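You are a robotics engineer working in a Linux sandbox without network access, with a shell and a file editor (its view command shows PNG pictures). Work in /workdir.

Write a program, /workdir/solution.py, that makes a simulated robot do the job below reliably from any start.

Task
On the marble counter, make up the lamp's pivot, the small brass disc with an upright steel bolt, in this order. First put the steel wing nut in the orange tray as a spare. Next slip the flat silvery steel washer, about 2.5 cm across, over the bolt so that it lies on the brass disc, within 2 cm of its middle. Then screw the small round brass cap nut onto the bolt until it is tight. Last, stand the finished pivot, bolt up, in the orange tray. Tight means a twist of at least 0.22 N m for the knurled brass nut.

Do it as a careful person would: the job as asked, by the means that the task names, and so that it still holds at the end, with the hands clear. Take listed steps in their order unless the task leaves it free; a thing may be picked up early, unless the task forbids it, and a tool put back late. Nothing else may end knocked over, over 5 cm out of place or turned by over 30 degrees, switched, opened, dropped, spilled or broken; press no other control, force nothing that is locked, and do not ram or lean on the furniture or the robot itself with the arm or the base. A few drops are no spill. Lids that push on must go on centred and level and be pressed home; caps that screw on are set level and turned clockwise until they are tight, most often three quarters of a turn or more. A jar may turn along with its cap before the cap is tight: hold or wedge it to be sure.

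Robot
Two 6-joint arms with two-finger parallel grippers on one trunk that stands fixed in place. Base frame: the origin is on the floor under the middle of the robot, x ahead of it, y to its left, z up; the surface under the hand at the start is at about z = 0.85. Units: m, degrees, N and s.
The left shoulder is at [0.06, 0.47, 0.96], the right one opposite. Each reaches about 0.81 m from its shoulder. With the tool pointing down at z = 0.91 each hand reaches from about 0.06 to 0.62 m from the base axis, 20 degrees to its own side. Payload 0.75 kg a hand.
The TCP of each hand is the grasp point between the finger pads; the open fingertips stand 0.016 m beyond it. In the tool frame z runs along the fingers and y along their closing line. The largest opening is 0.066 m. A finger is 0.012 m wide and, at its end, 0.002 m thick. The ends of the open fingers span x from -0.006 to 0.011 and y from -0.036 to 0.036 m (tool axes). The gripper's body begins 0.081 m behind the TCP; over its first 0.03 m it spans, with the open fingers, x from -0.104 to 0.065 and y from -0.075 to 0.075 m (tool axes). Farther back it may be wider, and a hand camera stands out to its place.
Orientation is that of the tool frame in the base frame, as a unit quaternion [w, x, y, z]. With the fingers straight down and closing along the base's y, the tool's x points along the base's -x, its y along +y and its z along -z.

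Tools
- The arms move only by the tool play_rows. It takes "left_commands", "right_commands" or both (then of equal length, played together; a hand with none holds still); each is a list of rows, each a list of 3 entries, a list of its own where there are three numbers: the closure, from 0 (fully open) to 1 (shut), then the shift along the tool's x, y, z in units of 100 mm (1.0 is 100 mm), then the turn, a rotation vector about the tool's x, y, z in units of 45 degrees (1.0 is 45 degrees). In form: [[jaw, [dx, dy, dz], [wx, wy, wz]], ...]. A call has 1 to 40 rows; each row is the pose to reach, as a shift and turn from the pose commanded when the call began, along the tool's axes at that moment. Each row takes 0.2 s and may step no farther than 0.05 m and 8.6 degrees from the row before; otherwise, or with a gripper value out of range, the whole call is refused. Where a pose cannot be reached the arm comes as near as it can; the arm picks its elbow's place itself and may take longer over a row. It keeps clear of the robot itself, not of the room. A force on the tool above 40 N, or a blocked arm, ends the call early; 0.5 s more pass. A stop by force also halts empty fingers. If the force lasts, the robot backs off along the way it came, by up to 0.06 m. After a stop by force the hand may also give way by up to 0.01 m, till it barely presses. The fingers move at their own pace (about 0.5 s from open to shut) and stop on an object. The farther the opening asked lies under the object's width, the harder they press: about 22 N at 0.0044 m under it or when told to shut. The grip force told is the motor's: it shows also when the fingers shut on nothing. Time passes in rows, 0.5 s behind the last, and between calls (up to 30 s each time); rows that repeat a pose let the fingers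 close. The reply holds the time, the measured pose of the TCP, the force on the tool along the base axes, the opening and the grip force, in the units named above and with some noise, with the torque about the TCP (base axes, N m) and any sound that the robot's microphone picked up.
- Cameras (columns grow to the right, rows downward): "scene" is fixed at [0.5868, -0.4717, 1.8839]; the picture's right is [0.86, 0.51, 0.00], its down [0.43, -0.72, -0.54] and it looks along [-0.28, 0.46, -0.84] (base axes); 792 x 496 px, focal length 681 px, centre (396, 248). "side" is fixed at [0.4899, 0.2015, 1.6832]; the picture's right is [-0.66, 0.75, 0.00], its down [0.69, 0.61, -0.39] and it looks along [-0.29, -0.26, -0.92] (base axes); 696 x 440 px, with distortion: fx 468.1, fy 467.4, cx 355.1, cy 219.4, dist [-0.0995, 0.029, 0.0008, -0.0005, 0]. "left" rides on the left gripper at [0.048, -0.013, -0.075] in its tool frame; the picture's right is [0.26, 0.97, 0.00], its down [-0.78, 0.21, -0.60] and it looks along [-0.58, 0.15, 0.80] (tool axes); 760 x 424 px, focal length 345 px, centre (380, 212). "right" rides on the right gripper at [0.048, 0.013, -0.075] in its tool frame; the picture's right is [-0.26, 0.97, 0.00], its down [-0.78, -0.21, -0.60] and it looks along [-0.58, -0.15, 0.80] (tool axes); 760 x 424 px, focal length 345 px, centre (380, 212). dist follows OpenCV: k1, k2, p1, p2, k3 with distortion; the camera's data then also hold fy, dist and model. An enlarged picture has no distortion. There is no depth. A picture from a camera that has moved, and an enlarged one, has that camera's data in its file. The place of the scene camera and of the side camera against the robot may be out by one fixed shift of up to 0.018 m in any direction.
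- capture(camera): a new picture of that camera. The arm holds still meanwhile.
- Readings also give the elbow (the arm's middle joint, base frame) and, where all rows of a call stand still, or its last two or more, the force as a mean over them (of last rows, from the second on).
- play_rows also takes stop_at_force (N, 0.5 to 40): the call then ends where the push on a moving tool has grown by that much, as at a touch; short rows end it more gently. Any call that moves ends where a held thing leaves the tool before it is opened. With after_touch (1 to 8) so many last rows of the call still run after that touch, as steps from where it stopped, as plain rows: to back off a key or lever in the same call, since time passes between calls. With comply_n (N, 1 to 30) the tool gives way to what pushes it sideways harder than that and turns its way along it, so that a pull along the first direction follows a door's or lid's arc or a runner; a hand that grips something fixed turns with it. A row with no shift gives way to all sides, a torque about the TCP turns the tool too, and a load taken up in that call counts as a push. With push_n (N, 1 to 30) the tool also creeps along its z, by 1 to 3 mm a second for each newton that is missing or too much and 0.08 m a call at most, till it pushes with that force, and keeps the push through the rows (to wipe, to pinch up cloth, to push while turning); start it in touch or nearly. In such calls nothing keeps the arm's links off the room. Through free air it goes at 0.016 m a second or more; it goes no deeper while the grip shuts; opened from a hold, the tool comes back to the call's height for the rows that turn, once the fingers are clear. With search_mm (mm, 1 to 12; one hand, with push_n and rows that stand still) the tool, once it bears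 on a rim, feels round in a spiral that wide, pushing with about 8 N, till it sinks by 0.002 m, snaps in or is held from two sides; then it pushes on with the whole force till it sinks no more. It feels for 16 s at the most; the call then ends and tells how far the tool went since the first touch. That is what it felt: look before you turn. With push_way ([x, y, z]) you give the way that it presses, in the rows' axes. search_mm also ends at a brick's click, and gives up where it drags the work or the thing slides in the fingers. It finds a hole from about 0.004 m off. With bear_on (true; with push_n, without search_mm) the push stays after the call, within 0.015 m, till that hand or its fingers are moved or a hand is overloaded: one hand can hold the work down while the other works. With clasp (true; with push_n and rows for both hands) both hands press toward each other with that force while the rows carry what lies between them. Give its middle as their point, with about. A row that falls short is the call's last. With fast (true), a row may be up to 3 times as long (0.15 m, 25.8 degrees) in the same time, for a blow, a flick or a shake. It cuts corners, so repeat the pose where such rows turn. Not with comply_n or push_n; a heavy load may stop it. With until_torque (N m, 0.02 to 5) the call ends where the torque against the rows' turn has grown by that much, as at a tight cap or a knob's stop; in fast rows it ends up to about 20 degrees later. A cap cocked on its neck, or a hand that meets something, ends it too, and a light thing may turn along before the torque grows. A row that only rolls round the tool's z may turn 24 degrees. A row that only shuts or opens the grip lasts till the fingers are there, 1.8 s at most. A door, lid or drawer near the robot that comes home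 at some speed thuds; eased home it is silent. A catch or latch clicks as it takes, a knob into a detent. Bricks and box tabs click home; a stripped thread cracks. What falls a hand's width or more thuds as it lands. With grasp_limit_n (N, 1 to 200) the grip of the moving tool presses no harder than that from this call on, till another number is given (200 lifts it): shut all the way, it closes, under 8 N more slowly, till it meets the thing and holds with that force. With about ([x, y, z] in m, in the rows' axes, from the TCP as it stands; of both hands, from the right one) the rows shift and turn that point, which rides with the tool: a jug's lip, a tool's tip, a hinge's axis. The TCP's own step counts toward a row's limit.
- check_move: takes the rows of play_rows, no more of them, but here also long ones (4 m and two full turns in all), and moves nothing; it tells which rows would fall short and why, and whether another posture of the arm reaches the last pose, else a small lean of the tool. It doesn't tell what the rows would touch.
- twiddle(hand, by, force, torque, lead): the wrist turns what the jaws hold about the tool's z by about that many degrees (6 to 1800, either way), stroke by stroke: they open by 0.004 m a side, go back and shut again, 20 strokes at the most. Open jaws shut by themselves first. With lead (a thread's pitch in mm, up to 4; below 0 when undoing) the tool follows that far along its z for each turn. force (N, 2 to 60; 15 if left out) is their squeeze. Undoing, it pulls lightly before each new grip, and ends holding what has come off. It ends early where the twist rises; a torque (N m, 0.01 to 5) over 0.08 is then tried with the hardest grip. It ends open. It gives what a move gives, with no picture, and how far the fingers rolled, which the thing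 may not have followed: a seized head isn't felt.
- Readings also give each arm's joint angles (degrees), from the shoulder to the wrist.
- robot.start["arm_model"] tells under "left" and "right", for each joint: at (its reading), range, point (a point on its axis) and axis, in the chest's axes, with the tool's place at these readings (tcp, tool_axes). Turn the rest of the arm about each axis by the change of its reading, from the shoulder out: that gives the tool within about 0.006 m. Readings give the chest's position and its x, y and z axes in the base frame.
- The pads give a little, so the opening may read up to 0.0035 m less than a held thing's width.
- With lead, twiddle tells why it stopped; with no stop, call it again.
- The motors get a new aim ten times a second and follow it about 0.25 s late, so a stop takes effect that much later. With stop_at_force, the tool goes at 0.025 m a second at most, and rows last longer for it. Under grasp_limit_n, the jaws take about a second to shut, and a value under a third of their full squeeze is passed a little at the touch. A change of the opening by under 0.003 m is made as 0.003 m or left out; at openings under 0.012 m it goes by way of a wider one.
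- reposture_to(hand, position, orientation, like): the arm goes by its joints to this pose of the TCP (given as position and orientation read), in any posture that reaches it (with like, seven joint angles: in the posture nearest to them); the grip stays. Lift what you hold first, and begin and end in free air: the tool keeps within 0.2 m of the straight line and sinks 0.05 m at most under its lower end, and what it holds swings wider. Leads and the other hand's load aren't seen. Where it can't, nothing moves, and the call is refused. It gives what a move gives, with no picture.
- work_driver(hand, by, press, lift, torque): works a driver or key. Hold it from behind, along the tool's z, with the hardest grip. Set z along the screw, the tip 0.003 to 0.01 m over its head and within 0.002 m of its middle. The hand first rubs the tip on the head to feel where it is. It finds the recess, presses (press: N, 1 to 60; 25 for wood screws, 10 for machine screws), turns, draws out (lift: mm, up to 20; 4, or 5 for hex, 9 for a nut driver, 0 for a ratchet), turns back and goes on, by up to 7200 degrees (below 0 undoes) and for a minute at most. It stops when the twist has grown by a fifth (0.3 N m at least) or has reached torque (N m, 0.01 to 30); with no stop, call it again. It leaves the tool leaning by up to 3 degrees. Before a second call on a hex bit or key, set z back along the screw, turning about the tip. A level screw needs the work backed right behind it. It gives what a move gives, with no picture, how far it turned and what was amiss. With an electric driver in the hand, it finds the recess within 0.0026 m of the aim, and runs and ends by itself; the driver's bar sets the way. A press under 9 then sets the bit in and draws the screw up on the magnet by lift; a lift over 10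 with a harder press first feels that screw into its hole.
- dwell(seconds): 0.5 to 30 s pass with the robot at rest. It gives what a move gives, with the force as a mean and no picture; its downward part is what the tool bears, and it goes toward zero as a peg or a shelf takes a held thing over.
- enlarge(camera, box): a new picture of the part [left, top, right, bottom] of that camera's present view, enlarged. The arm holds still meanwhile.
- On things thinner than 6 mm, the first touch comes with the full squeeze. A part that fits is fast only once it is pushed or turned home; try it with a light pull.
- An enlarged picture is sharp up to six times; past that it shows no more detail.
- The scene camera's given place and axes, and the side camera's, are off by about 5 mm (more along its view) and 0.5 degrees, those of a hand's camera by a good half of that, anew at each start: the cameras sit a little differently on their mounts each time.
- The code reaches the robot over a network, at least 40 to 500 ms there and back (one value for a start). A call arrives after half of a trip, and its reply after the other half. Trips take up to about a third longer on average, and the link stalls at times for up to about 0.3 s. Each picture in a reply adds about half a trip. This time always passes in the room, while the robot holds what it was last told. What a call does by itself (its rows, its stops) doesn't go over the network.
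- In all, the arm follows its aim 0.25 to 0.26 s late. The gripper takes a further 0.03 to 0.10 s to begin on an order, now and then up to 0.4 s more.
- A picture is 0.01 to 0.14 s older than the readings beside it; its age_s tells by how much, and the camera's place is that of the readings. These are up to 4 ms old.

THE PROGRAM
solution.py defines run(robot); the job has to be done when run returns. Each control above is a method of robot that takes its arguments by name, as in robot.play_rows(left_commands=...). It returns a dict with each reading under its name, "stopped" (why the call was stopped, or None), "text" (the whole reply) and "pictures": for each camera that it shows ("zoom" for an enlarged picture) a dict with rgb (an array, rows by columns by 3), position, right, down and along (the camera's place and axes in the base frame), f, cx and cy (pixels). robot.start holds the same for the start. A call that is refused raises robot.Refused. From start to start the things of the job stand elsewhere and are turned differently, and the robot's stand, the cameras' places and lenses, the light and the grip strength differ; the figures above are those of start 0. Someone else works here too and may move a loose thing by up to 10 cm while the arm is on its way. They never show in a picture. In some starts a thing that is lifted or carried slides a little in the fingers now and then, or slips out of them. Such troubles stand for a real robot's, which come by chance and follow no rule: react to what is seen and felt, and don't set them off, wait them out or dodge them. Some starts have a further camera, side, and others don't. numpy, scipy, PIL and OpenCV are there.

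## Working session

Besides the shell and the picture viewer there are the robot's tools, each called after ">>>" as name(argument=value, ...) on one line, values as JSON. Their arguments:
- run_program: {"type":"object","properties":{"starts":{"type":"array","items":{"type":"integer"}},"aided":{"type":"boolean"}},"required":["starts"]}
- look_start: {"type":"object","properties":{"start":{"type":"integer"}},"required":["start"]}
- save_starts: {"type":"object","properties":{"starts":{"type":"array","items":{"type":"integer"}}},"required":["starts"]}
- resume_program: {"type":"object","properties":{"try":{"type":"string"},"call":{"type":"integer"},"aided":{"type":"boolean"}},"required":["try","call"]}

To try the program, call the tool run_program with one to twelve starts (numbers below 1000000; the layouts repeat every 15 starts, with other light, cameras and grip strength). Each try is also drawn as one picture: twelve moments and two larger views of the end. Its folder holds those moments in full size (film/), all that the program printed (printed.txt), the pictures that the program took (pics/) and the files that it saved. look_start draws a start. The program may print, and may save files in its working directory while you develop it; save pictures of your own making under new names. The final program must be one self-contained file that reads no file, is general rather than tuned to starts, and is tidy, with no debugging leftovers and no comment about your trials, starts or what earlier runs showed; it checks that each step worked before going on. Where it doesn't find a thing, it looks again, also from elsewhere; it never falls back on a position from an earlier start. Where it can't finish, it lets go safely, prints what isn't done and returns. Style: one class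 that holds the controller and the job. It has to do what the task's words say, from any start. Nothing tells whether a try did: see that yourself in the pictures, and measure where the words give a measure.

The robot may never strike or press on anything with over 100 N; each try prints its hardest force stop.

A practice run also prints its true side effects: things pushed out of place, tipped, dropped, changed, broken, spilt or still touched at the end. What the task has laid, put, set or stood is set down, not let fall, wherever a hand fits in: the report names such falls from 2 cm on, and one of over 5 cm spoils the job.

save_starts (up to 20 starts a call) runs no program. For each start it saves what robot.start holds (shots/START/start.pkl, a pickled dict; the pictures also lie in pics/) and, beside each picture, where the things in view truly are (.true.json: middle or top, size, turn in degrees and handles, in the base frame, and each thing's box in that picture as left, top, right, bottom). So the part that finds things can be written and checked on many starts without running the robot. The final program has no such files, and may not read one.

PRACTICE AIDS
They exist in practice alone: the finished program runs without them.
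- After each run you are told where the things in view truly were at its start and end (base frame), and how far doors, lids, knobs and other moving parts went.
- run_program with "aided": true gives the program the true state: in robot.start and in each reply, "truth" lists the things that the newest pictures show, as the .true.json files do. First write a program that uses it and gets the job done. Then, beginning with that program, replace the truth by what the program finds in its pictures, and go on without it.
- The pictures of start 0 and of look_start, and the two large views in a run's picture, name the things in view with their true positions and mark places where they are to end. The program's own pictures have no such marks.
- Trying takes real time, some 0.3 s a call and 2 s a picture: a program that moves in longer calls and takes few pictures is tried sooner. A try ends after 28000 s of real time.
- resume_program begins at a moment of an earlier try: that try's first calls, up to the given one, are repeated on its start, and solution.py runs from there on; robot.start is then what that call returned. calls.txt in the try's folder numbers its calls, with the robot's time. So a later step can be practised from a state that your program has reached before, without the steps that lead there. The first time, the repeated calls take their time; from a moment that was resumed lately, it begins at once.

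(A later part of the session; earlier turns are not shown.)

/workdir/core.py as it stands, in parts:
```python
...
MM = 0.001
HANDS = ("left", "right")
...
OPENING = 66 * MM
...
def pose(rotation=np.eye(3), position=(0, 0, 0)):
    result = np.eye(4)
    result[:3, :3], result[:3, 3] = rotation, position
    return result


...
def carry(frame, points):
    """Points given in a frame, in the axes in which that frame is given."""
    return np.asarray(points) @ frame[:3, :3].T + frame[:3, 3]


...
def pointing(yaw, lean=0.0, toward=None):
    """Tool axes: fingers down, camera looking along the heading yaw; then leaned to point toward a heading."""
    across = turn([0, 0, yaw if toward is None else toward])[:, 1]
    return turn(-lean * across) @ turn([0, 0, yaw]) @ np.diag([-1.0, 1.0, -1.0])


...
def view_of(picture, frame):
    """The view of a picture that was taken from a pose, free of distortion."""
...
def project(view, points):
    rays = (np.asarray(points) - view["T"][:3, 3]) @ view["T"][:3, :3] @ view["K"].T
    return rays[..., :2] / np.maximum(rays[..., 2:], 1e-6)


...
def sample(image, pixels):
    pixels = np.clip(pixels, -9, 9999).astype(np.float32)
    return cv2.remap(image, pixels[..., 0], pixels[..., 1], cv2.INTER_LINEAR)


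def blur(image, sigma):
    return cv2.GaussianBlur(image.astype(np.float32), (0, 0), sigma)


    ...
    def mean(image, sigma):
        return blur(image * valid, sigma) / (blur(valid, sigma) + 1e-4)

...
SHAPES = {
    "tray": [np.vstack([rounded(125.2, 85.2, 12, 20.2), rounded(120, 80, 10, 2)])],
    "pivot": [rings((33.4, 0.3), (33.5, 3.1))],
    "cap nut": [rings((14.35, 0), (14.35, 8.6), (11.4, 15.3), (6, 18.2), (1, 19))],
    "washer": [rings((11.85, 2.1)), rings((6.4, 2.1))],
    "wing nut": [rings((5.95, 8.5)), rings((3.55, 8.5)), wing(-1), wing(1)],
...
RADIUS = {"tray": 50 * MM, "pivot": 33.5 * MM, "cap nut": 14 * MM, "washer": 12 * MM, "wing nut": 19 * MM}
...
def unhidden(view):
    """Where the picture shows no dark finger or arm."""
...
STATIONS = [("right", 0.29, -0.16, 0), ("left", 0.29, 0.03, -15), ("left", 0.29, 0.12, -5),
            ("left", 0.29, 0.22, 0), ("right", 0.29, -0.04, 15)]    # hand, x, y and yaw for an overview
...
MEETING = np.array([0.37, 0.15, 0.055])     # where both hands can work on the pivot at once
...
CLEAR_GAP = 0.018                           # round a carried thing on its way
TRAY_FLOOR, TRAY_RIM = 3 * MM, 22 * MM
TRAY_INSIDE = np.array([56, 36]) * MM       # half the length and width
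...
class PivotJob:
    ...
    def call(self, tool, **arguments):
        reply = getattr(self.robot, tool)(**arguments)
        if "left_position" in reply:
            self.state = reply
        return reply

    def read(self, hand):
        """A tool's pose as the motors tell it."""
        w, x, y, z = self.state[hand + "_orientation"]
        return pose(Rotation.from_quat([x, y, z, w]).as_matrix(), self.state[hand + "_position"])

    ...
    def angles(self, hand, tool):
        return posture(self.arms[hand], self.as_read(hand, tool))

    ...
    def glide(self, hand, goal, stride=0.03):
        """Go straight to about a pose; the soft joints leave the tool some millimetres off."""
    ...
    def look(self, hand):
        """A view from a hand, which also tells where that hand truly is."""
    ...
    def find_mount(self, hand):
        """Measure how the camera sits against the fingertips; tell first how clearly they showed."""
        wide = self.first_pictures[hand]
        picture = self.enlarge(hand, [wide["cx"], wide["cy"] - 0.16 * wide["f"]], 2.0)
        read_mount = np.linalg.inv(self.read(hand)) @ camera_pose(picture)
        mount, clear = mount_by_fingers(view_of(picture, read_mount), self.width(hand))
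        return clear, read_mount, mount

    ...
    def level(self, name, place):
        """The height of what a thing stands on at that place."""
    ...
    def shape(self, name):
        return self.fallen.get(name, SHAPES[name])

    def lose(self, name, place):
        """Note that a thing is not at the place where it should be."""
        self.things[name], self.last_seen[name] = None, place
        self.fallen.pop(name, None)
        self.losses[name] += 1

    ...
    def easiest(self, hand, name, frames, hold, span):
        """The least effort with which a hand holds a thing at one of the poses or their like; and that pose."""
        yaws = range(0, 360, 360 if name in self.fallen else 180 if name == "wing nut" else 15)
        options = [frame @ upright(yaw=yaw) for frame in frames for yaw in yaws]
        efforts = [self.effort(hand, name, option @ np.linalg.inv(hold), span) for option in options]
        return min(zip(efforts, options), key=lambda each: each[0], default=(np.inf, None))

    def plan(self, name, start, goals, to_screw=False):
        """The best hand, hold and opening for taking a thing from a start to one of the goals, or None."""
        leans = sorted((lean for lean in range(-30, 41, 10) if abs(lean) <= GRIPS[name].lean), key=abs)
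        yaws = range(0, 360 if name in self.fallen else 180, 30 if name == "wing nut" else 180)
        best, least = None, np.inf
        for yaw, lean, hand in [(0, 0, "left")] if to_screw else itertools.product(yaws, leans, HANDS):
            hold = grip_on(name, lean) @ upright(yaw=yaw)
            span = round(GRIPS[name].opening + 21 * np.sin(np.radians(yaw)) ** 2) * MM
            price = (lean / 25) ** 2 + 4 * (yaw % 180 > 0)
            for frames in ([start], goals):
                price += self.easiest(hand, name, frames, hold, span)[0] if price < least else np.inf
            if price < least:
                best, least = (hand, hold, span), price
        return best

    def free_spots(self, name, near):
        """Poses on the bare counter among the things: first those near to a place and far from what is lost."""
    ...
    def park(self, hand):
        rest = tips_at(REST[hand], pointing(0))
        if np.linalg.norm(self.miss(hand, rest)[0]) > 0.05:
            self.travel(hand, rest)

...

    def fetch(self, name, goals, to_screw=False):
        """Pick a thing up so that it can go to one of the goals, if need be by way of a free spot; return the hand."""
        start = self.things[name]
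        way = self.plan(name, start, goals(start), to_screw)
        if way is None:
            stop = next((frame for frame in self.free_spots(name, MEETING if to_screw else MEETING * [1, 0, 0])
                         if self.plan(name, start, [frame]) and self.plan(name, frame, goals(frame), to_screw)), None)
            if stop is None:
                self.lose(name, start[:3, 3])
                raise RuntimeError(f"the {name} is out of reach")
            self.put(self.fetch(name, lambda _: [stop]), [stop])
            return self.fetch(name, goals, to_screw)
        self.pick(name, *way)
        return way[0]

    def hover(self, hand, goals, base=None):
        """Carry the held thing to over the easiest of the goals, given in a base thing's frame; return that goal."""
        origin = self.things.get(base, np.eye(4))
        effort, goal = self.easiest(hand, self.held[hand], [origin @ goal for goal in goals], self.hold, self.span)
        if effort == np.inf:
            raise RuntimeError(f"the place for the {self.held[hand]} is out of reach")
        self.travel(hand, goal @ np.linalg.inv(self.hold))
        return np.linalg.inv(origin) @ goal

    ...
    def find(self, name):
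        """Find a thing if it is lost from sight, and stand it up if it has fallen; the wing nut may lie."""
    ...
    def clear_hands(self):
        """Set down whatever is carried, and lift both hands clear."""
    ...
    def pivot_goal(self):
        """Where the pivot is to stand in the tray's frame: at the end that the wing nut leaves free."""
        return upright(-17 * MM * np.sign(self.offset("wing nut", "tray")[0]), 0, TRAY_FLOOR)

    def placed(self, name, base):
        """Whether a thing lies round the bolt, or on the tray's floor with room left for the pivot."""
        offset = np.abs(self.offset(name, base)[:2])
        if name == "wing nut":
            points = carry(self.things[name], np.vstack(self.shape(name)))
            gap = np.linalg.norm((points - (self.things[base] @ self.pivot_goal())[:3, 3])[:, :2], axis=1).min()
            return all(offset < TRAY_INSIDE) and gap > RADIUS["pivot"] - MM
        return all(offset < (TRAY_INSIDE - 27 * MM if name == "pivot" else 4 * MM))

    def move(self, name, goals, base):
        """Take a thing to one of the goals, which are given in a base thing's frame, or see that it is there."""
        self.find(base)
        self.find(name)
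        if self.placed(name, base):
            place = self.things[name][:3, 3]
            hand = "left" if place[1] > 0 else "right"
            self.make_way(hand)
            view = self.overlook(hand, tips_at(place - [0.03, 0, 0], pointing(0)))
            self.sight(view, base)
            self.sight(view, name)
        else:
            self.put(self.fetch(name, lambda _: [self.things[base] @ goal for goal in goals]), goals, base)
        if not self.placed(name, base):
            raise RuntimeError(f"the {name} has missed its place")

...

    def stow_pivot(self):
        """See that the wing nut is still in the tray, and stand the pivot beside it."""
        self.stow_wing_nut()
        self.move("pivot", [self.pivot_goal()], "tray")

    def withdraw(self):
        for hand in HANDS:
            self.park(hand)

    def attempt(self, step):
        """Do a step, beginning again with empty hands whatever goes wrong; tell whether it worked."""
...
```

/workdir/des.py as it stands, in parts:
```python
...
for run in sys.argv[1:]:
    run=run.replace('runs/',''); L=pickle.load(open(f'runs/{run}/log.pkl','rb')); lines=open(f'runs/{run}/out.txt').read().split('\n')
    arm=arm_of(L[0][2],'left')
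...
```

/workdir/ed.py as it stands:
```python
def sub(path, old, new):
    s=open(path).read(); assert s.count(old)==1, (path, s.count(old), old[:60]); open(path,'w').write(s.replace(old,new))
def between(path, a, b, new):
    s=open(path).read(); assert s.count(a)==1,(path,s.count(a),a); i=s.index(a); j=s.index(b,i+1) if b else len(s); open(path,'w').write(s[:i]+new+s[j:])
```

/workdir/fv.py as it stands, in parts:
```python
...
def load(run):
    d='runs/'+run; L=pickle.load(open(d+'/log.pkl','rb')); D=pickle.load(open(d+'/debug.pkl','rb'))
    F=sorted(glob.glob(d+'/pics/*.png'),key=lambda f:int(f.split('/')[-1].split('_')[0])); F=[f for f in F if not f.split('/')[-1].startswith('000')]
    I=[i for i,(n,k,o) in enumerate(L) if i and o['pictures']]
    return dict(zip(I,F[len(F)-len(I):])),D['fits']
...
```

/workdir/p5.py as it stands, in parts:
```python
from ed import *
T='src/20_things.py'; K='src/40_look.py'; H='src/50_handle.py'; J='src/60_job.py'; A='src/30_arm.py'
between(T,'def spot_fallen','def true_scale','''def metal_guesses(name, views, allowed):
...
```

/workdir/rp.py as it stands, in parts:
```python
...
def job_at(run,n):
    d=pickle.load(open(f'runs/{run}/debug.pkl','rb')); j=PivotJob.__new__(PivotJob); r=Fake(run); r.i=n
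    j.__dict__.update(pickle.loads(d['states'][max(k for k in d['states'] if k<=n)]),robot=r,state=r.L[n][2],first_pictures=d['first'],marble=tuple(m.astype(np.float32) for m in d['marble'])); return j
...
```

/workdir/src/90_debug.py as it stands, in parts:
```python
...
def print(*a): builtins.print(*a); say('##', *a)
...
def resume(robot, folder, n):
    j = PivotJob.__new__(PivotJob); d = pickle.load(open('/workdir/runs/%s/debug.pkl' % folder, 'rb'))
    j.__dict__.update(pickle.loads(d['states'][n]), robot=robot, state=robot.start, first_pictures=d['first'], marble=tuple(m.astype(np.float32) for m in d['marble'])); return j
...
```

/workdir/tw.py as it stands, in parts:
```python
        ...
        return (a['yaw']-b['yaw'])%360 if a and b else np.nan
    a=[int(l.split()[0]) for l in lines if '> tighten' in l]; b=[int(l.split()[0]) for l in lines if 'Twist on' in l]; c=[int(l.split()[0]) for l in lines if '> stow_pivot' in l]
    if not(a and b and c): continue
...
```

View /tmp/a.png

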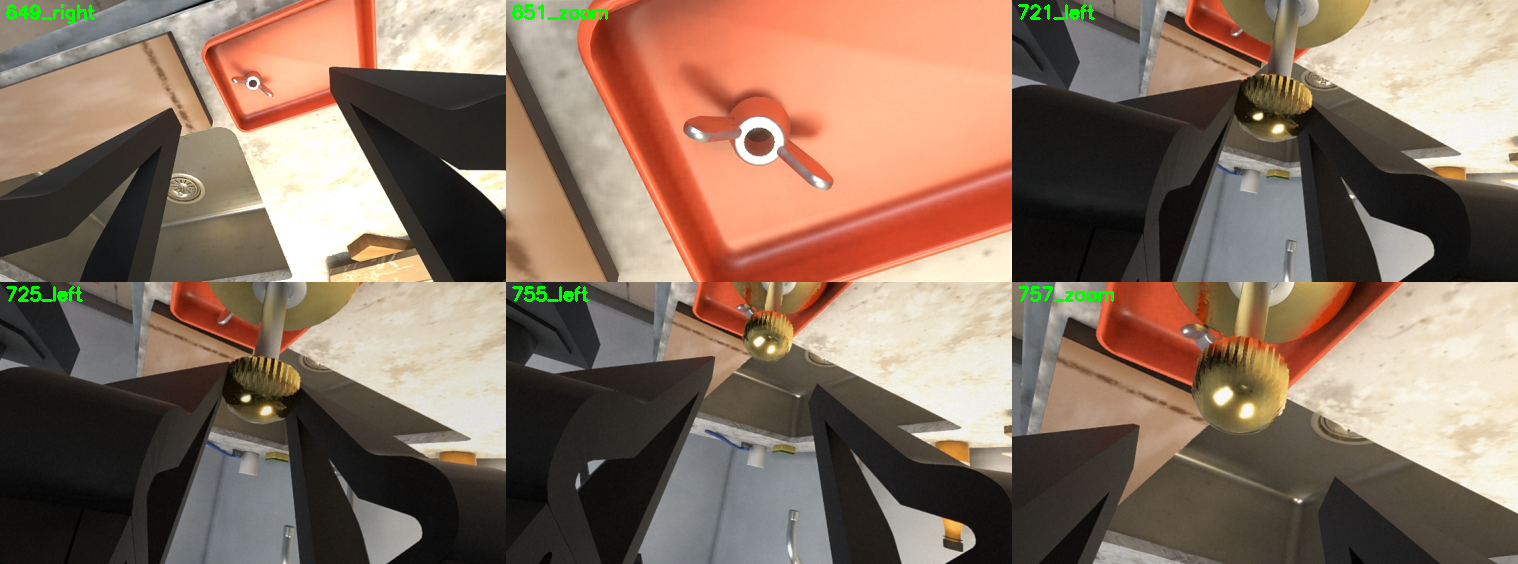

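```bash
cd /workdir && python3 - <<'E'
from ed import *
f='src/50_handle.py'
sub(f,'''    def plan(self, name, start, goals, to_screw=False):
        """The best hand, hold and opening for taking a thing from a start to one of the goals, or None."""
''','''    def plan(self, name, start, goals, to_screw=False, limit=np.inf):
        """The best hand, hold and opening that take a thing from a start to a goal at under a price, or None."""
''')
sub(f,'best, least = None, np.inf','best, least = None, limit')
between(f,'    def fetch(self','    def hover(self','''    def relay(self, name, goals, to_screw=False, limit=np.inf):
        """Unless one grip takes a thing to a goal at under a price, move it to a free spot from where one does."""
        start = self.things[name]
        if self.plan(name, start, goals(start), to_screw, limit):
            return
        for stop in self.free_spots(name, MEETING if to_screw else MEETING * [1, 0, 0]):
            way = self.plan(name, stop, goals(stop), to_screw, limit) and self.plan(name, start, [stop], limit=limit)
            if way:
                self.pick(name, *way)
                self.put(way[0], [stop])
                return

    def fetch(self, name, goals, to_screw=False):
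        """Pick a thing up so that it can go to one of the goals, if need be by way of a free spot; return the hand."""
        self.relay(name, goals, to_screw)
        start = self.things[name]
        way = self.plan(name, start, goals(start), to_screw)
        if way is None:
            self.lose(name, start[:3, 3])
            raise RuntimeError(f"the {name} is out of reach")
        self.pick(name, *way)
        return way[0]

''')
f='src/60_job.py'
between(f,'    def placed(self','    def move(self','''    def placed(self, name, base):
        """Whether a thing lies round the bolt, or at its own end of the tray's floor."""
        offset = self.offset(name, base)[:2]
        if name == "wing nut":
            points = carry(self.things[name], np.vstack(self.shape(name)))
            gap = np.linalg.norm((points - (self.things[base] @ self.pivot_goal())[:3, 3])[:, :2], axis=1).min()
            return all(np.abs(offset) < TRAY_INSIDE) and gap > RADIUS["pivot"] - MM
        if name == "pivot":
            return all(np.abs(offset - self.pivot_goal()[:2, 3]) < 8 * MM)
        return all(np.abs(offset) < 4 * MM)

''')
between(f,'    def stow_pivot(self','    def withdraw(self','''    def unstow_pivot(self):
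        """Set the pivot back on the counter if it is in the tray, where it may hide the wing nut or rest on it."""
        self.find("pivot")
        if self.level("pivot", self.things["pivot"][:3, 3]):
            spots = self.free_spots("pivot", MEETING * [1, 0, 0])[:6]
            self.put(self.fetch("pivot", lambda _: spots), spots)

    def stow_pivot(self):
        """See that the wing nut is still in the tray, and stand the pivot beside it."""
        try:
            self.stow_wing_nut()
        except RuntimeError:
            self.clear_hands()
            self.unstow_pivot()
            raise
        self.find("pivot")
        if not self.placed("pivot", "tray"):
            for limit in MILD_PRICES:
                self.relay("pivot", lambda _: [self.things["tray"] @ self.pivot_goal()], limit=limit)
        self.move("pivot", [self.pivot_goal()], "tray")

''')
sub('src/30_arm.py','TRAY_FLOOR, TRAY_RIM =','''MILD_PRICES = (1.4, 2.5)                    # of grips that lean little enough to keep the tray in view
TRAY_FLOOR, TRAY_RIM =''')
E
cat src/10_geometry.py src/20_things.py src/25_chain.py src/30_arm.py src/40_look.py src/50_handle.py src/60_job.py > core.py
cat > plans.py <<'E'
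import pickle,glob,sys,time,numpy as np,core
from core import *
seen=set()
class Dry(PivotJob):
    def pick(j,name,h,hold,span):
        j.hold,j.span=hold,span; f=j.easiest(h,name,[j.things[name]],hold,span)[1]
        j.out+=' | %s lean%3.0f b%3.0f'%(h[0],-np.degrees(np.arcsin(hold[0,2])),j.angles(h,f@np.linalg.inv(hold))['bend'])
    def put(j,h,goals,base=None):
        f=j.things['pivot']=j.easiest(h,'pivot',[j.things.get(base,np.eye(4))@g for g in goals],j.hold,j.span)[1]
        j.out+='->%3.0f %s'%(j.angles(h,f@np.linalg.inv(j.hold))['bend'],base or f[:2,3].round(2))
    def stow_wing_nut(j): pass
for d in sorted(glob.glob('runs/032_*'))+sorted(glob.glob('runs/027_*')):
    lay=int(d.split('start')[1])%15
    if lay in seen: continue
    seen.add(lay)
    D=pickle.load(open(d+'/debug.pkl','rb'))
    n=int(next(l for l in open(d+'/out.txt') if '> stow_pivot' in l).split()[0])
    j=Dry.__new__(Dry); j.__dict__.update(pickle.loads(D['states'][n])); j.out=''; t=time.time()
    j.stow_pivot(); print(lay,n,j.out,'%.0fs'%(time.time()-t))
E
python3 plans.py
```

```text
0 566  | l lean 20 b 91-> 50 tray 0s
1 529  | l lean 10 b 80-> 56 [0.38 0.02] | r lean 20 b 55-> 84 tray 1s
5 584  | l lean 10 b 84-> 52 [0.36 0.01] | r lean 10 b 49-> 62 tray 1s
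6 501  | l lean -0 b 81-> 47 [0.34 0.02] | r lean 10 b 49-> 66 tray 1s
7 542  | l lean 10 b 94-> 55 tray 0s
8 580  | l lean 10 b 90-> 60 [0.38 0.03] | r lean 20 b 53-> 77 tray 1s
9 598  | l lean -0 b 75-> 50 [0.34 0.02] | r lean 10 b 44-> 56 tray 0s
10 662  | l lean 10 b 64-> 49 [0.38 0.01] | r lean 10 b 45-> 82 tray 1s
11 648  | l lean 10 b 73-> 51 [0.38 0.01] | r lean 10 b 46-> 80 tray 1s
12 518  | l lean 10 b 93-> 50 [0.38 0.01] | r lean 10 b 47-> 67 tray 1s
13 568  | l lean -0 b 80-> 67 [0.32 0.06] | r lean 20 b 51-> 76 tray 1s
14 722  | l lean -0 b 57-> 62 [0.34 0.06] | r lean 20 b 43-> 76 tray 1s
2 590  | l lean 10 b 61-> 48 [0.38 0.01] | r lean 20 b 58-> 60 tray 1s
3 592  | l lean 20 b 95-> 45 tray 0s
4 495  | l lean 20 b 89-> 56 tray 0s
```

```bash
cd /workdir && cat > exp_unstow.py <<'E'

def prepare(robot):
    j = resume(robot, '032_start310', 662)
    for h in HANDS:
        s = j.state
        j.aim[h] = j.read(h)
        j.call("reposture_to", hand=h, position=s[h + "_position"], orientation=s[h + "_orientation"], like=s[h + "_joint angles"])
    return j
def experiment(j):
    j.things["pivot"] = j.things["tray"] @ j.pivot_goal()
    j.park("left")
    for h, x, y, yaw in (STATIONS[2], STATIONS[4]):
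        j.opening[h] = OPENING
        j.glide(h, pose(pointing(yaw, -8), (x, y, 0.18)))
        _, j.read_mount[h], j.mount[h] = j.find_mount(h)
        j.look(h); j.park(h)
    j.lose("pivot", j.things["pivot"][:3, 3])
    print(j.attempt(j.stow_pivot), j.attempt(j.stow_pivot))
E
sh mk.sh exp_unstow.py
```

```text
(no output)
```

>>> resume_program(try="035_start3010", call=698, aided=true)

```text
start 3010: the program ran to its end; ended at 3074 s after 1093 calls; force stops 0; side effects: none; picture: runs/036_start3010/film.png
truly, at the start (base frame, m): wing nut middle [0.469, 0.02, 0.86], turned -163.0 degrees; orange sponge dish middle [0.362, -0.136, 0.861], turned 95.0 degrees; washer middle [0.327, 0.099, 0.851], turned -135.0 degrees; brass pivot disc middle [0.454, 0.099, 0.88], turned -40.0 degrees; orange sponge dish top [0.362, -0.136, 0.853], turned 95.0 degrees; knurled brass nut middle [0.38, 0.15, 0.859], turned -90.0 degrees; lamp arm middle [0.533, 0.288, 0.882], turned -172.0 degrees; plywood offcut middle [0.353, -0.352, 0.856], turned -90.0 degrees; lamp arm middle [0.523, 0.368, 0.882], turned -166.0 degrees; two-pin lamp plug middle [0.649, 0.206, 0.857], turned -90.0 degrees; crumpled clear wrapper middle [0.65, 0.033, 0.854]; brass hub cover middle [0.702, 0.312, 0.913], turned -172.0 degrees
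truly, at the end (base frame, m): wing nut middle [0.365, -0.171, 0.859], turned 23.0 degrees; orange sponge dish middle [0.359, -0.136, 0.861], turned 95.0 degrees; washer middle [0.363, -0.007, 0.856], turned 176.0 degrees; brass pivot disc middle [0.363, -0.007, 0.88], turned -103.0 degrees; orange sponge dish top [0.359, -0.136, 0.853], turned 95.0 degrees; knurled brass nut middle [0.363, -0.007, 0.909], turned 18.0 degrees; lamp arm middle [0.523, 0.368, 0.882], turned -166.0 degrees; white carrier bag middle [0.485, 0.549, 0.877]; lamp arm middle [0.533, 0.288, 0.882], turned -172.0 degrees; plywood offcut middle [0.353, -0.352, 0.856], turned -90.0 degrees; heat gun middle [0.472, 0.65, 0.881], turned -98.0 degrees; crumpled clear wrapper middle [0.65, 0.033, 0.854]; short batten middle [0.645, 0.485, 0.861], turned -75.0 degrees; heat gun cord middle [0.329, 0.383, 0.585]
truly, parts that move: left cupboard door turns from 0 (shut) to 100 (open) degrees: 2.2 at the start, 2.2 to 2.2 on the way, 2.2 at the end
Trouble: the wing nut is not where it was expected.
Trouble: the wing nut is not where it was expected.
Trouble: the wing nut is not where it was expected.
Trouble: the wing nut is not where it was expected.
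Trouble: the wing nut is not where it was expected.
Trouble: the fingers missed the wing nut.
Trouble: the fingers missed the wing nut.
Trouble: the fingers missed the wing nut.
Trouble: the fingers missed the wing nut.
Trouble: the wing nut is not where it was expected.
Trouble: the fingers missed the wing nut.
Trouble: the fingers missed the wing nut.
Trouble: the fingers missed the wing nut.
Trouble: the wing nut is not where it was expected.
Trouble: the fingers missed the wing nut.
Trouble: the fingers missed the wing nut.
Trouble: the wing nut is not where it was expected.
Trouble: the fingers missed the wing nut.
Trouble: the fingers missed the wing nut.
Trouble: the fingers missed the wing nut.
Trouble: the fingers missed the wing nut.
Trouble: the fingers missed the wing nut.
Trouble: the wing nut is not where it was expected.
Trouble: the wing nut is not where it was expected.
False False
```

```bash
cd /workdir && cp final_v3.py solution.py; grep -v "lower\|press\|travel\|settle\|clear_hands\|set_open\|sight_hold" runs/036_start3010/out.txt | cut -c1-100 | head -40
```

```text
21 > stow_pivot  t1997
21  > stow_wing_nut  t1997
26   sight x1 tray q0.85/0.67 at(359.9 -134.8) moved(0.0 -0.0) tra@(359 -136 11) t0 y95
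27   seek x0 wing nut q0.40/0.60 False win@(364 -164 14) t73 y12
27   sight RAISED q0.40/0.60
27  > search pivot t2014
36   seek x1 pivot q0.68/1.00 (367.9 -130.6 3.0) piv@(362 -129 38) t7 y-119
36  > pick pivot right t2037
40   sight x1 pivot q0.60/0.57 at(367.2 -129.7) moved(0.0 0.0) piv@(362 -129 38) t7 y-119 cap@(361 -
45   sight x1 pivot q0.55/0.70 at(369.2 -128.6) moved(0.2 0.2) piv@(362 -129 38) t7 y-119 cap@(361 -
49   sight x1 pivot q0.54/0.67 at(369.0 -129.8) moved(0.0 0.0) piv@(362 -129 38) t7 y-119 cap@(361 -
63  > put right t2109
98   sight x1 pivot q0.63/0.70 at(364.2 -5.2) moved(0.0 0.0) piv@(363 -7 30) t0 y-103 cap@(363 -7 59
98 ## Trouble: the wing nut is not where it was expected.
98 > stow_pivot  t2233
98  > stow_wing_nut  t2233
98   > search wing nut t2233
107    seek x1 wing nut q0.48/0.41 (318.7 -86.1 0.0) win@(365 -171 9) t114 y23
107   > pick wing nut right t2258
112    seek x0 wing nut q0.25/1.00 False win@(365 -171 9) t114 y23
112    sight RAISED q0.25/1.00
112 ## Trouble: the wing nut is not where it was expected.
112 > stow_pivot  t2272
112  > stow_wing_nut  t2272
112   > search wing nut t2272
120    seek x0 wing nut q0.37/0.62 False win@(365 -171 9) t114 y23
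127    seek x1 wing nut q0.38/0.42 (324.1 -81.0 0.0) win@(365 -171 9) t114 y23
127   > pick wing nut right t2315
132    seek x0 wing nut q0.15/1.00 False win@(365 -171 9) t114 y23
132    sight RAISED q0.15/1.00
132 ## Trouble: the wing nut is not where it was expected.
132 > stow_pivot  t2328
132  > stow_wing_nut  t2328
132   > search wing nut t2328
140    seek x0 wing nut q0.15/1.00 False win@(365 -171 9) t114 y23
145    seek x0 wing nut q0.15/1.00 False win@(365 -171 9) t114 y23
156    seek x0 wing nut q0.15/1.00 False win@(365 -171 9) t114 y23
156    seek_fallen x0 wing nut tilt 0 False win@(365 -171 9) t114 y23
162    seek x0 wing nut q0.16/0.83 False win@(365 -171 9) t114 y23
167    seek x0 wing nut q0.16/0.83 False win@(365 -171 9) t114 y23
```

```bash
cd /workdir && grep "seek_fallen\|seek x1\|##\|sight x. wing" runs/036_start3010/out.txt | grep -v "False win" | sed 's/  */ /g;s/Trouble: the//' | cut -c1-82 | sed -n 7,36p; grep -n "^GOOD_FIT" core.py; grep -A16 "^def looks_like" core.py
```

```text
232 seek_fallen x0 wing nut tilt 114 (289.9 53.8 7.0) win@(365 -171 9) t114 y23
244 ##  wing nut is not where it was expected.
291 seek_fallen x0 wing nut tilt 108 (294.0 179.9 -1.3) win@(365 -171 9) t114 y23
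298 ##  wing nut is not where it was expected.
393 seek_fallen x0 wing nut tilt 114 (291.7 69.5 2.7) win@(365 -171 9) t114 y23
404 sight x1 wing nut q0.40/0.58 at(293.9 62.0) moved(0.2 -5.1) win@(365 -171 9) t
409 sight x1 wing nut q0.41/0.62 at(292.5 59.3) moved(0.0 0.0) win@(365 -171 9) t1
415 sight x1 wing nut q0.46/0.66 at(290.9 53.6) moved(-2.4 -2.9) win@(365 -171 9) 
429 ##  fingers missed the wing nut.
434 sight x1 wing nut q0.35/0.58 at(294.8 50.1) moved(0.2 -3.0) win@(365 -171 9) t
443 sight x1 wing nut q0.21/0.65 at(295.0 49.8) moved(2.1 5.4) win@(365 -171 9) t1
447 sight x1 wing nut q0.36/0.54 at(293.4 49.4) moved(-0.0 -0.6) win@(365 -171 9) 
462 ##  fingers missed the wing nut.
467 sight x1 wing nut q0.33/0.43 at(294.0 46.9) moved(-0.1 -0.4) win@(365 -171 9) 
472 sight x1 wing nut q0.41/0.61 at(293.1 48.1) moved(-0.1 3.7) win@(365 -171 9) t
476 sight x1 wing nut q0.50/0.59 at(291.7 48.3) moved(0.0 0.0) win@(365 -171 9) t1
499 ##  fingers missed the wing nut.
504 sight x1 wing nut q0.36/0.47 at(294.1 50.3) moved(0.0 0.0) win@(365 -171 9) t1
509 sight x1 wing nut q0.39/0.55 at(293.5 56.3) moved(-0.1 2.6) win@(365 -171 9) t
514 sight x1 wing nut q0.41/0.58 at(293.7 50.7) moved(0.2 -1.0) win@(365 -171 9) t
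528 ##  fingers missed the wing nut.
533 sight x1 wing nut q0.35/0.48 at(294.0 52.3) moved(0.0 4.7) win@(365 -171 9) t1
538 sight x1 wing nut q0.36/0.60 at(294.5 52.5) moved(0.0 0.0) win@(365 -171 9) t1
551 ##  wing nut is not where it was expected.
579 seek_fallen x0 wing nut tilt 101 (294.8 36.2 -3.3) win@(365 -171 9) t114 y23
583 sight x1 wing nut q0.48/0.65 at(296.3 32.4) moved(0.0 1.1) win@(365 -171 9) t1
590 sight x1 wing nut q0.52/0.63 at(295.2 32.4) moved(0.0 0.0) win@(365 -171 9) t1
594 sight x1 wing nut q0.47/0.66 at(295.4 35.7) moved(0.1 1.4) win@(365 -171 9) t1
621 ##  fingers missed the wing nut.
626 sight x1 wing nut q0.52/0.63 at(295.5 38.5) moved(-0.0 2.8) win@(365 -171 9) t
375:GOOD_FIT = {"tray": 0.55, "pivot": 0.55, "cap nut": 0.52, "washer": 0.58, "wing nut": 0.45}
def looks_like(name, views, frame):
    """Whether the colours in and around a fitted outline suit that thing."""
    inside, around = [], []
    for view in views:
        outline = project(view, carry(frame, contour(view, [np.vstack(SHAPES[name])], frame)[0]))
        for scales, found in (((0.6, 0.8), inside), ((1.3, 1.5), around)):
            pixels = outline.mean(0) + np.multiply.outer(scales, outline - outline.mean(0))
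            shown = sample(unhidden(view), pixels) > 0.5
            if shown.any():
                found.append(sample(tints(view), pixels)[shown])
    if not inside or not around:
        return False
    green, blue = np.percentile(np.vstack(inside), 35, axis=0)[1:]
    if name == "tray":
        return green < 0.78
    on_counter = np.median(np.vstack(around)[:, 0]) > 0.5
    return on_counter and (green > 0.72 and blue < 0.78) == (name in BRASS)
```

```bash
cd /workdir && cat > bare.py <<'E'
import pickle,glob,os,numpy as np,cv2
from core import *
def clutter(view,tray,end):
    x,y=np.mgrid[20:50:.5,-28:28:.5].reshape(2,-1)
    px=project(view,carry(tray,np.c_[end*x,y,0*x+5]*MM))
    light=np.log(view["rgb"].astype(np.float32).mean(2)+1e-2*view["rgb"].max())
    size=view["K"][0,0]*MM/np.linalg.norm((tray-view["T"])[:3,3])
    detail=np.abs(blur(light,.4*size)-blur(light,1.2*size))
    shown=sample(unhidden(view),px)>.5
    return (sample(detail,px)[shown]>.04).sum()/4,shown.mean()
P,N=[],[]
for d in sorted(glob.glob('runs/032_*')+glob.glob('runs/031_*'))+['runs/036_start3010']:
    D=pickle.load(open(d+'/debug.pkl','rb')); L=pickle.load(open(d+'/log.pkl','rb'))
    pics=sorted((f for f in os.listdir(d+'/pics') if f.endswith('png') and not f.startswith('000')),key=lambda f:int(f.split('_')[0]))
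    idx=[i for i,(t,k,o) in enumerate(L) if t in('capture','enlarge')]; F=dict(zip(idx[::-1],pics[::-1]))
    def V(n,K,T): return dict(view_of(dict(L[n][2]['pictures'][F[n][:-4].split('_')[1]],rgb=cv2.imread(d+'/pics/'+F[n])[...,::-1].copy()),T))
    last={f['views'][0][0]:f for f in D['fits'] if len(f['views'])==1 and f['solids'][0].shape==SHAPES['tray'][0].shape and np.allclose(f['solids'][0],SHAPES['tray'][0])}
    T=[]
    for n,f in last.items():
        o=L[n][2]; tr={t['name']:np.array(t['centre']) for t in o.get('truth',[]) if 'centre' in t}
        if 'wing nut' not in tr or 'orange sponge dish' not in tr or tr['wing nut'][2]>.865: continue
        off=tr['wing nut']-tr['orange sponge dish']
        if np.linalg.norm(off)>.045: continue
        tray=f['result'][0]; end=np.sign(off@tray[:3,0]); v=V(*f['views'][0])
        a=clutter(v,tray,end); b=clutter(v,tray,-end)
        if '036' in d: T.append(round(a[0])); continue
        if 'brass pivot disc' in tr and np.linalg.norm((tr['brass pivot disc']-tr['orange sponge dish'])[:2])<.06: continue
        P.append(a[0]); N.append(b[0])
    if '036' in d:
        for f in D['fits']:
            for n,K,Tc in f['views']:
                if n and 100<n<240 and n not in last:
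                    last[n]=1; v=V(n,K,Tc); a=clutter(v,tray,end)
                    if a[1]>.7: T.append((round(a[0]),round(clutter(v,tray,-end)[0])))
        print('toppled',T)
print(len(P),'nut',np.percentile(P,[0,5,25,50]).round(),'bare',np.percentile(N,[50,75,95,100]).round())
E
python3 bare.py
```

```text
toppled [301, (416, 11), (447, 44), (408, 0), (410, 20), (426, 26), (429, 52)]
50 nut [263. 277. 301. 312.] bare [  0.  44.  59. 112.]
```

```bash
cd /workdir; ls; wc -l src/*; cat mk.sh; cmp solution.py final_v3.py && echo same
```

```text
__pycache__
an1.py
an10.py
an11.py
an12.py
an13.py
an14.py
an15.py
an16.py
an19.py
an2.py
an3.py
an4.py
an5.py
an6.py
an7.py
an8.py
an9.py
bare.py
base_exp.py
cache.py
core.py
des.py
dv.py
ed.py
exp_drop.py
exp_fall.py
exp_hidden.py
exp_low.py
exp_retry.py
exp_slip.py
exp_unstow.py
fallen.py
fg.py
fg2.py
fg3.py
fg4.py
fg5.py
final_v1.py
final_v2.py
final_v3.py
fv.py
lay.py
low.py
mk.sh
mont.py
mov.py
mv.py
neg.py
old
one.py
p1.py
p2.py
p3.py
p4.py
p5.py
pics
plan2.py
plan_test.py
plans.py
plot.py
replay.py
rp.py
runs
sec.sh
sh.py
sheet.py
shots
solution.py
src
st7.pkl
st7.py
start0
t1.py
tq.py
tw.py
two.py
v
vis0.py
  326 src/10_geometry.py
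  306 src/20_things.py
  113 src/25_chain.py
  188 src/30_arm.py
  219 src/40_look.py
  250 src/50_handle.py
  273 src/60_job.py
   88 src/90_debug.py
 1763 total
cat src/10_geometry.py src/20_things.py src/25_chain.py src/30_arm.py src/40_look.py src/50_handle.py src/60_job.py > core.py
if [ "$1" = final ]; then cp core.py solution.py; else cat core.py src/90_debug.py $1 > solution.py; fi
python3 -m py_compile solution.py
same
```

```bash
cd /workdir; cat src/40_look.py
```

```text
    # ------------------------------------------------------------ looking

    def hand_view(self, hand, picture):
        """The view of a hand's picture, posed by the readings and that hand's last known error."""
        read = camera_pose(picture) @ np.linalg.inv(self.read_mount[hand])
        return dict(view_of(picture, self.corrected(hand, read) @ self.mount[hand]), hand=hand, read=read)

    def learn_error(self, view):
        """Take the gap between a located view and its readings as that hand's present error."""
        hand, read = view["hand"], view["read"]
        true = view["T"] @ np.linalg.inv(self.mount[hand])
        self.error[hand] = pose(true[:3, :3] @ read[:3, :3].T, true[:3, 3] - read[:3, 3])

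    def capture(self, hand):
        """A picture taken once the arm has come to rest."""
        self.call("dwell", seconds=0.5)
        return self.call("capture", camera=hand)["pictures"][hand]

    def enlarge(self, hand, middle, zoom):
        rows, columns = self.first_pictures[hand]["rgb"].shape[:2]
        half = np.array([columns, rows]) / 2 / zoom
        middle = np.clip(middle, half, [columns, rows] - half)
        box = [int(round(value)) for value in np.r_[middle - half, middle + half]]
        return self.call("enlarge", camera=hand, box=box)["pictures"]["zoom"]

    def tiles(self, hand):
        """Two enlarged pictures that cover the middle of a hand's view."""
        wide = self.first_pictures[hand]
        return [self.enlarge(hand, [wide["cx"], wide["cy"] * row], 2.0) for row in (0.5, 1.3)]

    def look(self, hand):
        """A view from a hand, which also tells where that hand truly is."""
        picture = self.capture(hand)
        self.read_mount[hand] = np.linalg.inv(self.read(hand)) @ camera_pose(picture)
        view = self.hand_view(hand, picture)
        if locate_camera(view, self.marble):
            self.learn_error(view)
        return view

    def close_up(self, view, point, span):
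        """An enlarged view of what lies within span around a point of a hand's present view."""
        depth = (point - view["T"][:3, 3]) @ view["T"][:3, 2]
        zoom = view["rgb"].shape[0] * depth / (view["K"][0, 0] * span)
        if zoom < 1.3:
            return view
        return self.hand_view(view["hand"], self.enlarge(view["hand"], project(view, point), min(zoom, 6)))

    def find_mount(self, hand):
        """Measure how the camera sits against the fingertips; tell first how clearly they showed."""
        wide = self.first_pictures[hand]
        picture = self.enlarge(hand, [wide["cx"], wide["cy"] - 0.16 * wide["f"]], 2.0)
        read_mount = np.linalg.inv(self.read(hand)) @ camera_pose(picture)
        mount, clear = mount_by_fingers(view_of(picture, read_mount), self.width(hand))
        return clear, read_mount, mount

    def survey(self):
        """Photograph the counter from both hands, map the marble and spot the things."""
        shots, mounts = [], {hand: [] for hand in HANDS}
        for hand, x, y, yaw in STATIONS:
            self.glide(hand, pose(pointing(yaw, -8), (x, y, 0.18)))
            shots.append((hand, self.capture(hand), self.tiles(hand)))
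            mounts[hand].append(self.find_mount(hand))
        for hand in HANDS:
            _, self.read_mount[hand], self.mount[hand] = max(mounts[hand], key=lambda each: each[0])
        wides = tie_together([dict(self.hand_view(hand, wide), tiles=tiles) for hand, wide, tiles in shots])
        self.marble = mosaic(wides)
        views = []
        for wide in wides:
            self.learn_error(wide)
            views += [self.hand_view(wide["hand"], tile) for tile in wide["tiles"]]
        views = [view for view in views if locate_camera(view, self.marble)]
        self.things = {}
        for name in RADIUS:
            self.things[name] = spot(name, views, functools.partial(self.likely, name))
        found = [frame for frame in self.things.values() if frame is not None]
        if len(found) < 3:
            raise RuntimeError("the counter does not show clearly")
        scale = true_scale(views, self.things)
        middle = np.mean([frame[:3, 3] for frame in found], axis=0)
        for frame in [view["T"] for view in wides + views] + found:
            frame[:3, 3] = middle + scale * (frame[:3, 3] - middle)
        self.area = cv2.convexHull(np.float32([frame[:2, 3] for frame in found]))
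        self.marble = mosaic(wides + views)
        for wide in wides:
            self.learn_error(wide)

    def others(self, name):
        return [(other, frame) for other, frame in self.things.items() if other != name and frame is not None]

    def likely(self, name, place):
        """Whether a thing may rest at that place: near where it was, within reach, and apart from the others."""
        near = np.linalg.norm((place - self.last_seen.get(name, place))[:2]) < 0.16
        within_reach = 0.2 < place[0] < 0.62 and -0.26 < place[1] < 0.34
        apart = all(np.linalg.norm((place - frame[:3, 3])[:2]) > 14 * MM for other, frame in self.others(name)
                    if "tray" not in (name, other) and {name, other} != {"washer", "pivot"})
        return near and within_reach and apart and place[2] > self.level(name, place) - 6 * MM

    def level(self, name, place):
        """The height of what a thing stands on at that place."""
        heights = [0.0]
        for other, frame in self.others(name):
            x, y, _ = np.abs(carry(np.linalg.inv(frame), place))
            if other == "tray" and x < 56 * MM and y < 36 * MM:
                heights.append(TRAY_FLOOR)
            if other == "pivot" and np.hypot(x, y) < RADIUS["pivot"] and name != "tray":
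                heights.append(frame[2, 3] + DISC_TOP)
        return max(heights)

    def shape(self, name):
        return self.fallen.get(name, SHAPES[name])

    def lose(self, name, place):
        """Note that a thing is not at the place where it should be."""
        self.things[name], self.last_seen[name] = None, place
        self.fallen.pop(name, None)
        self.losses[name] += 1

    def inspect(self, view, name, frame, slack):
        """A thing's pose near a frame by a close-up of a hand's present view, or None if it is not there."""
        hand, fallen = view["hand"], self.fallen.get(name)
        close = self.close_up(view, carry(frame, np.vstack(self.shape(name)).mean(0)), 2 * RADIUS[name] + 0.03)
        if self.held[hand]:
            load = carry(self.where(hand) @ self.hold, np.vstack(self.shape(self.held[hand])))
            cv2.fillConvexPoly(unhidden(close), cv2.convexHull(np.int32(project(close, load))), 0)
        first = refit(name, [close], frame, slack, fallen)
        frame, quality, seen = max(first, refit(name, [close], first[0], slack, fallen), key=lambda each: each[1])
        partly_hidden = fallen or frame[2, 3] >= DISC_TOP
        return frame if quality > GOOD_FIT[name] - (0.18 if partly_hidden else 0.1) or not seen else None

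    def seek(self, views, name):
        """Spot a lost thing, taken as upright, in a hand's present view and its parts.

        That is left out for the cap nut, which looks alike any way up, and at times for what keeps getting lost."""
        doubtful = name == "cap nut" or name in TILTS and self.losses[name] % 3 == 0
        frame = None if doubtful else spot(name, views, functools.partial(self.likely, name))
        if frame is not None:
            frame[2, 3] = self.level(name, frame[:3, 3])
            self.things[name] = self.inspect(views[0], name, frame, 5 * MM)

    def seek_fallen(self, views, name):
        """Spot a lost thing that may lie any way up; return its tilt if it has fallen over."""
        frame = spot_fallen(name, views, functools.partial(self.likely, name))
        if frame is None:
            return 0.0
        tilt, height = arccos(frame[2, 2]), GRIPS[name].height * MM * UP
        foot, yaw = carry(frame, height) - height, heading(frame[:, 0 if name == "wing nut" else 2])
        if tilt < (30 if name == "cap nut" else 7):
            self.things[name] = upright(*frame[:2, 3], self.level(name, foot), yaw)
            return 0.0
        self.things[name] = upright(*foot, yaw)
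        self.fallen[name] = [carry(np.linalg.inv(self.things[name]) @ frame, solid) for solid in ALL_ROUND[name]]
        return tilt

    def search(self, name):
        """Look for a lost thing from one place after another; return its tilt if it has fallen over."""
        stations = sorted(STATIONS, key=lambda station: abs(station[2] - self.last_seen.get(name, MEETING)[1]))
        for ahead, height in ((0, 0.18), (0.08, 0.14), (-0.05, 0.14)):
            views, tilt = [], 0.0
            for hand, x, y, yaw in stations:
                self.make_way(hand)
                self.opening[hand] = OPENING
                self.travel(hand, pose(pointing(yaw, -8), (x + ahead, y, height)))
                wide = self.look(hand)
                views += [self.hand_view(hand, tile) for tile in self.tiles(hand)]
                self.seek([wide] + views[-2:], name)
                if self.things[name] is None and name in TILTS and len(views) in (6, 10):
                    tilt = self.seek_fallen(views, name)
                if self.things[name] is not None:
                    return tilt
        self.last_seen.pop(name, None)
        raise RuntimeError(f"the {name} is nowhere to be seen")

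    def sight(self, view, name, slack=4 * MM):
        """Correct a thing's pose by a hand's present view, and make sure that it is still there."""
        expected = self.things[name]
        self.things[name] = self.inspect(view, name, expected, slack)
        if self.things[name] is None:
            self.lose(name, expected[:3, 3])
            self.seek([view], name)
            raise RuntimeError(f"the {name} is not where it was expected")

    def behind_bolt(self, view, name):
        """Whether the bolt stands between a camera and another thing."""
        line = np.linspace(view["T"][:3, 3], self.things[name][:3, 3], 30)
        return any(room(line, BULKS["pivot"][1:], frame) < 3 * MM
                   for other, frame in self.others(name) if other == "pivot")

    def part_with(self, hand):
        """Note that the carried thing should now stand right under the hand."""
        name, self.held[hand] = self.held[hand], None
        frame = self.where(hand) @ self.hold
        self.things[name] = upright(*frame[:2, 3], self.level(name, frame[:3, 3]), heading(frame[:, 0]))

    def feel_hold(self, hand):
        """Make sure that the fingers have not shut on nothing."""
        name = self.held[hand]
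        if name and self.width(hand) < 5 * MM:
            self.part_with(hand)
            raise RuntimeError(f"the {name} has slipped from the fingers")

    def sight_hold(self, view):
        """Measure how a thing that was taken upright now lies in the fingers."""
        hand = view["hand"]
        self.feel_hold(hand)
        name, tool = self.held[hand], self.where(hand)
        if name in self.fallen:
            return
        pinch = upright(z=GRIPS[name].height * MM)
        top = SHAPES["bolt end"][0] if "cap nut" in self.things else SHAPES["cap nut"][0] + THREAD_END * UP
        solids = [solid - pinch[:3, 3] for solid in SHAPES[name] + [top] * (name == "pivot")]
        close = self.close_up(view, carry(tool @ self.hold @ pinch, np.vstack(solids).mean(0)), 2 * RADIUS[name] + 0.03)
        spread = np.array([4 * MM, 0, 6 * MM * (name != "washer"), 0, 15 * (name != "cap nut")])
        fits = [fit([close], solids, tool @ self.hold @ pinch, spread * part, tool[:3, :3]) for part in (0.3, 1)]
        frame = max(fits, key=lambda each: each[1])[0]
        frame, quality, _ = fit([close], solids, frame, spread / 5 + [0, 0.7 * MM, 0, 0, 0], tool[:3, :3])
        if quality < GOOD_FIT[name] / 2:
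            raise RuntimeError(f"the {name} does not sit well in the fingers")
        self.hold = np.linalg.inv(tool) @ frame @ np.linalg.inv(pinch)
```

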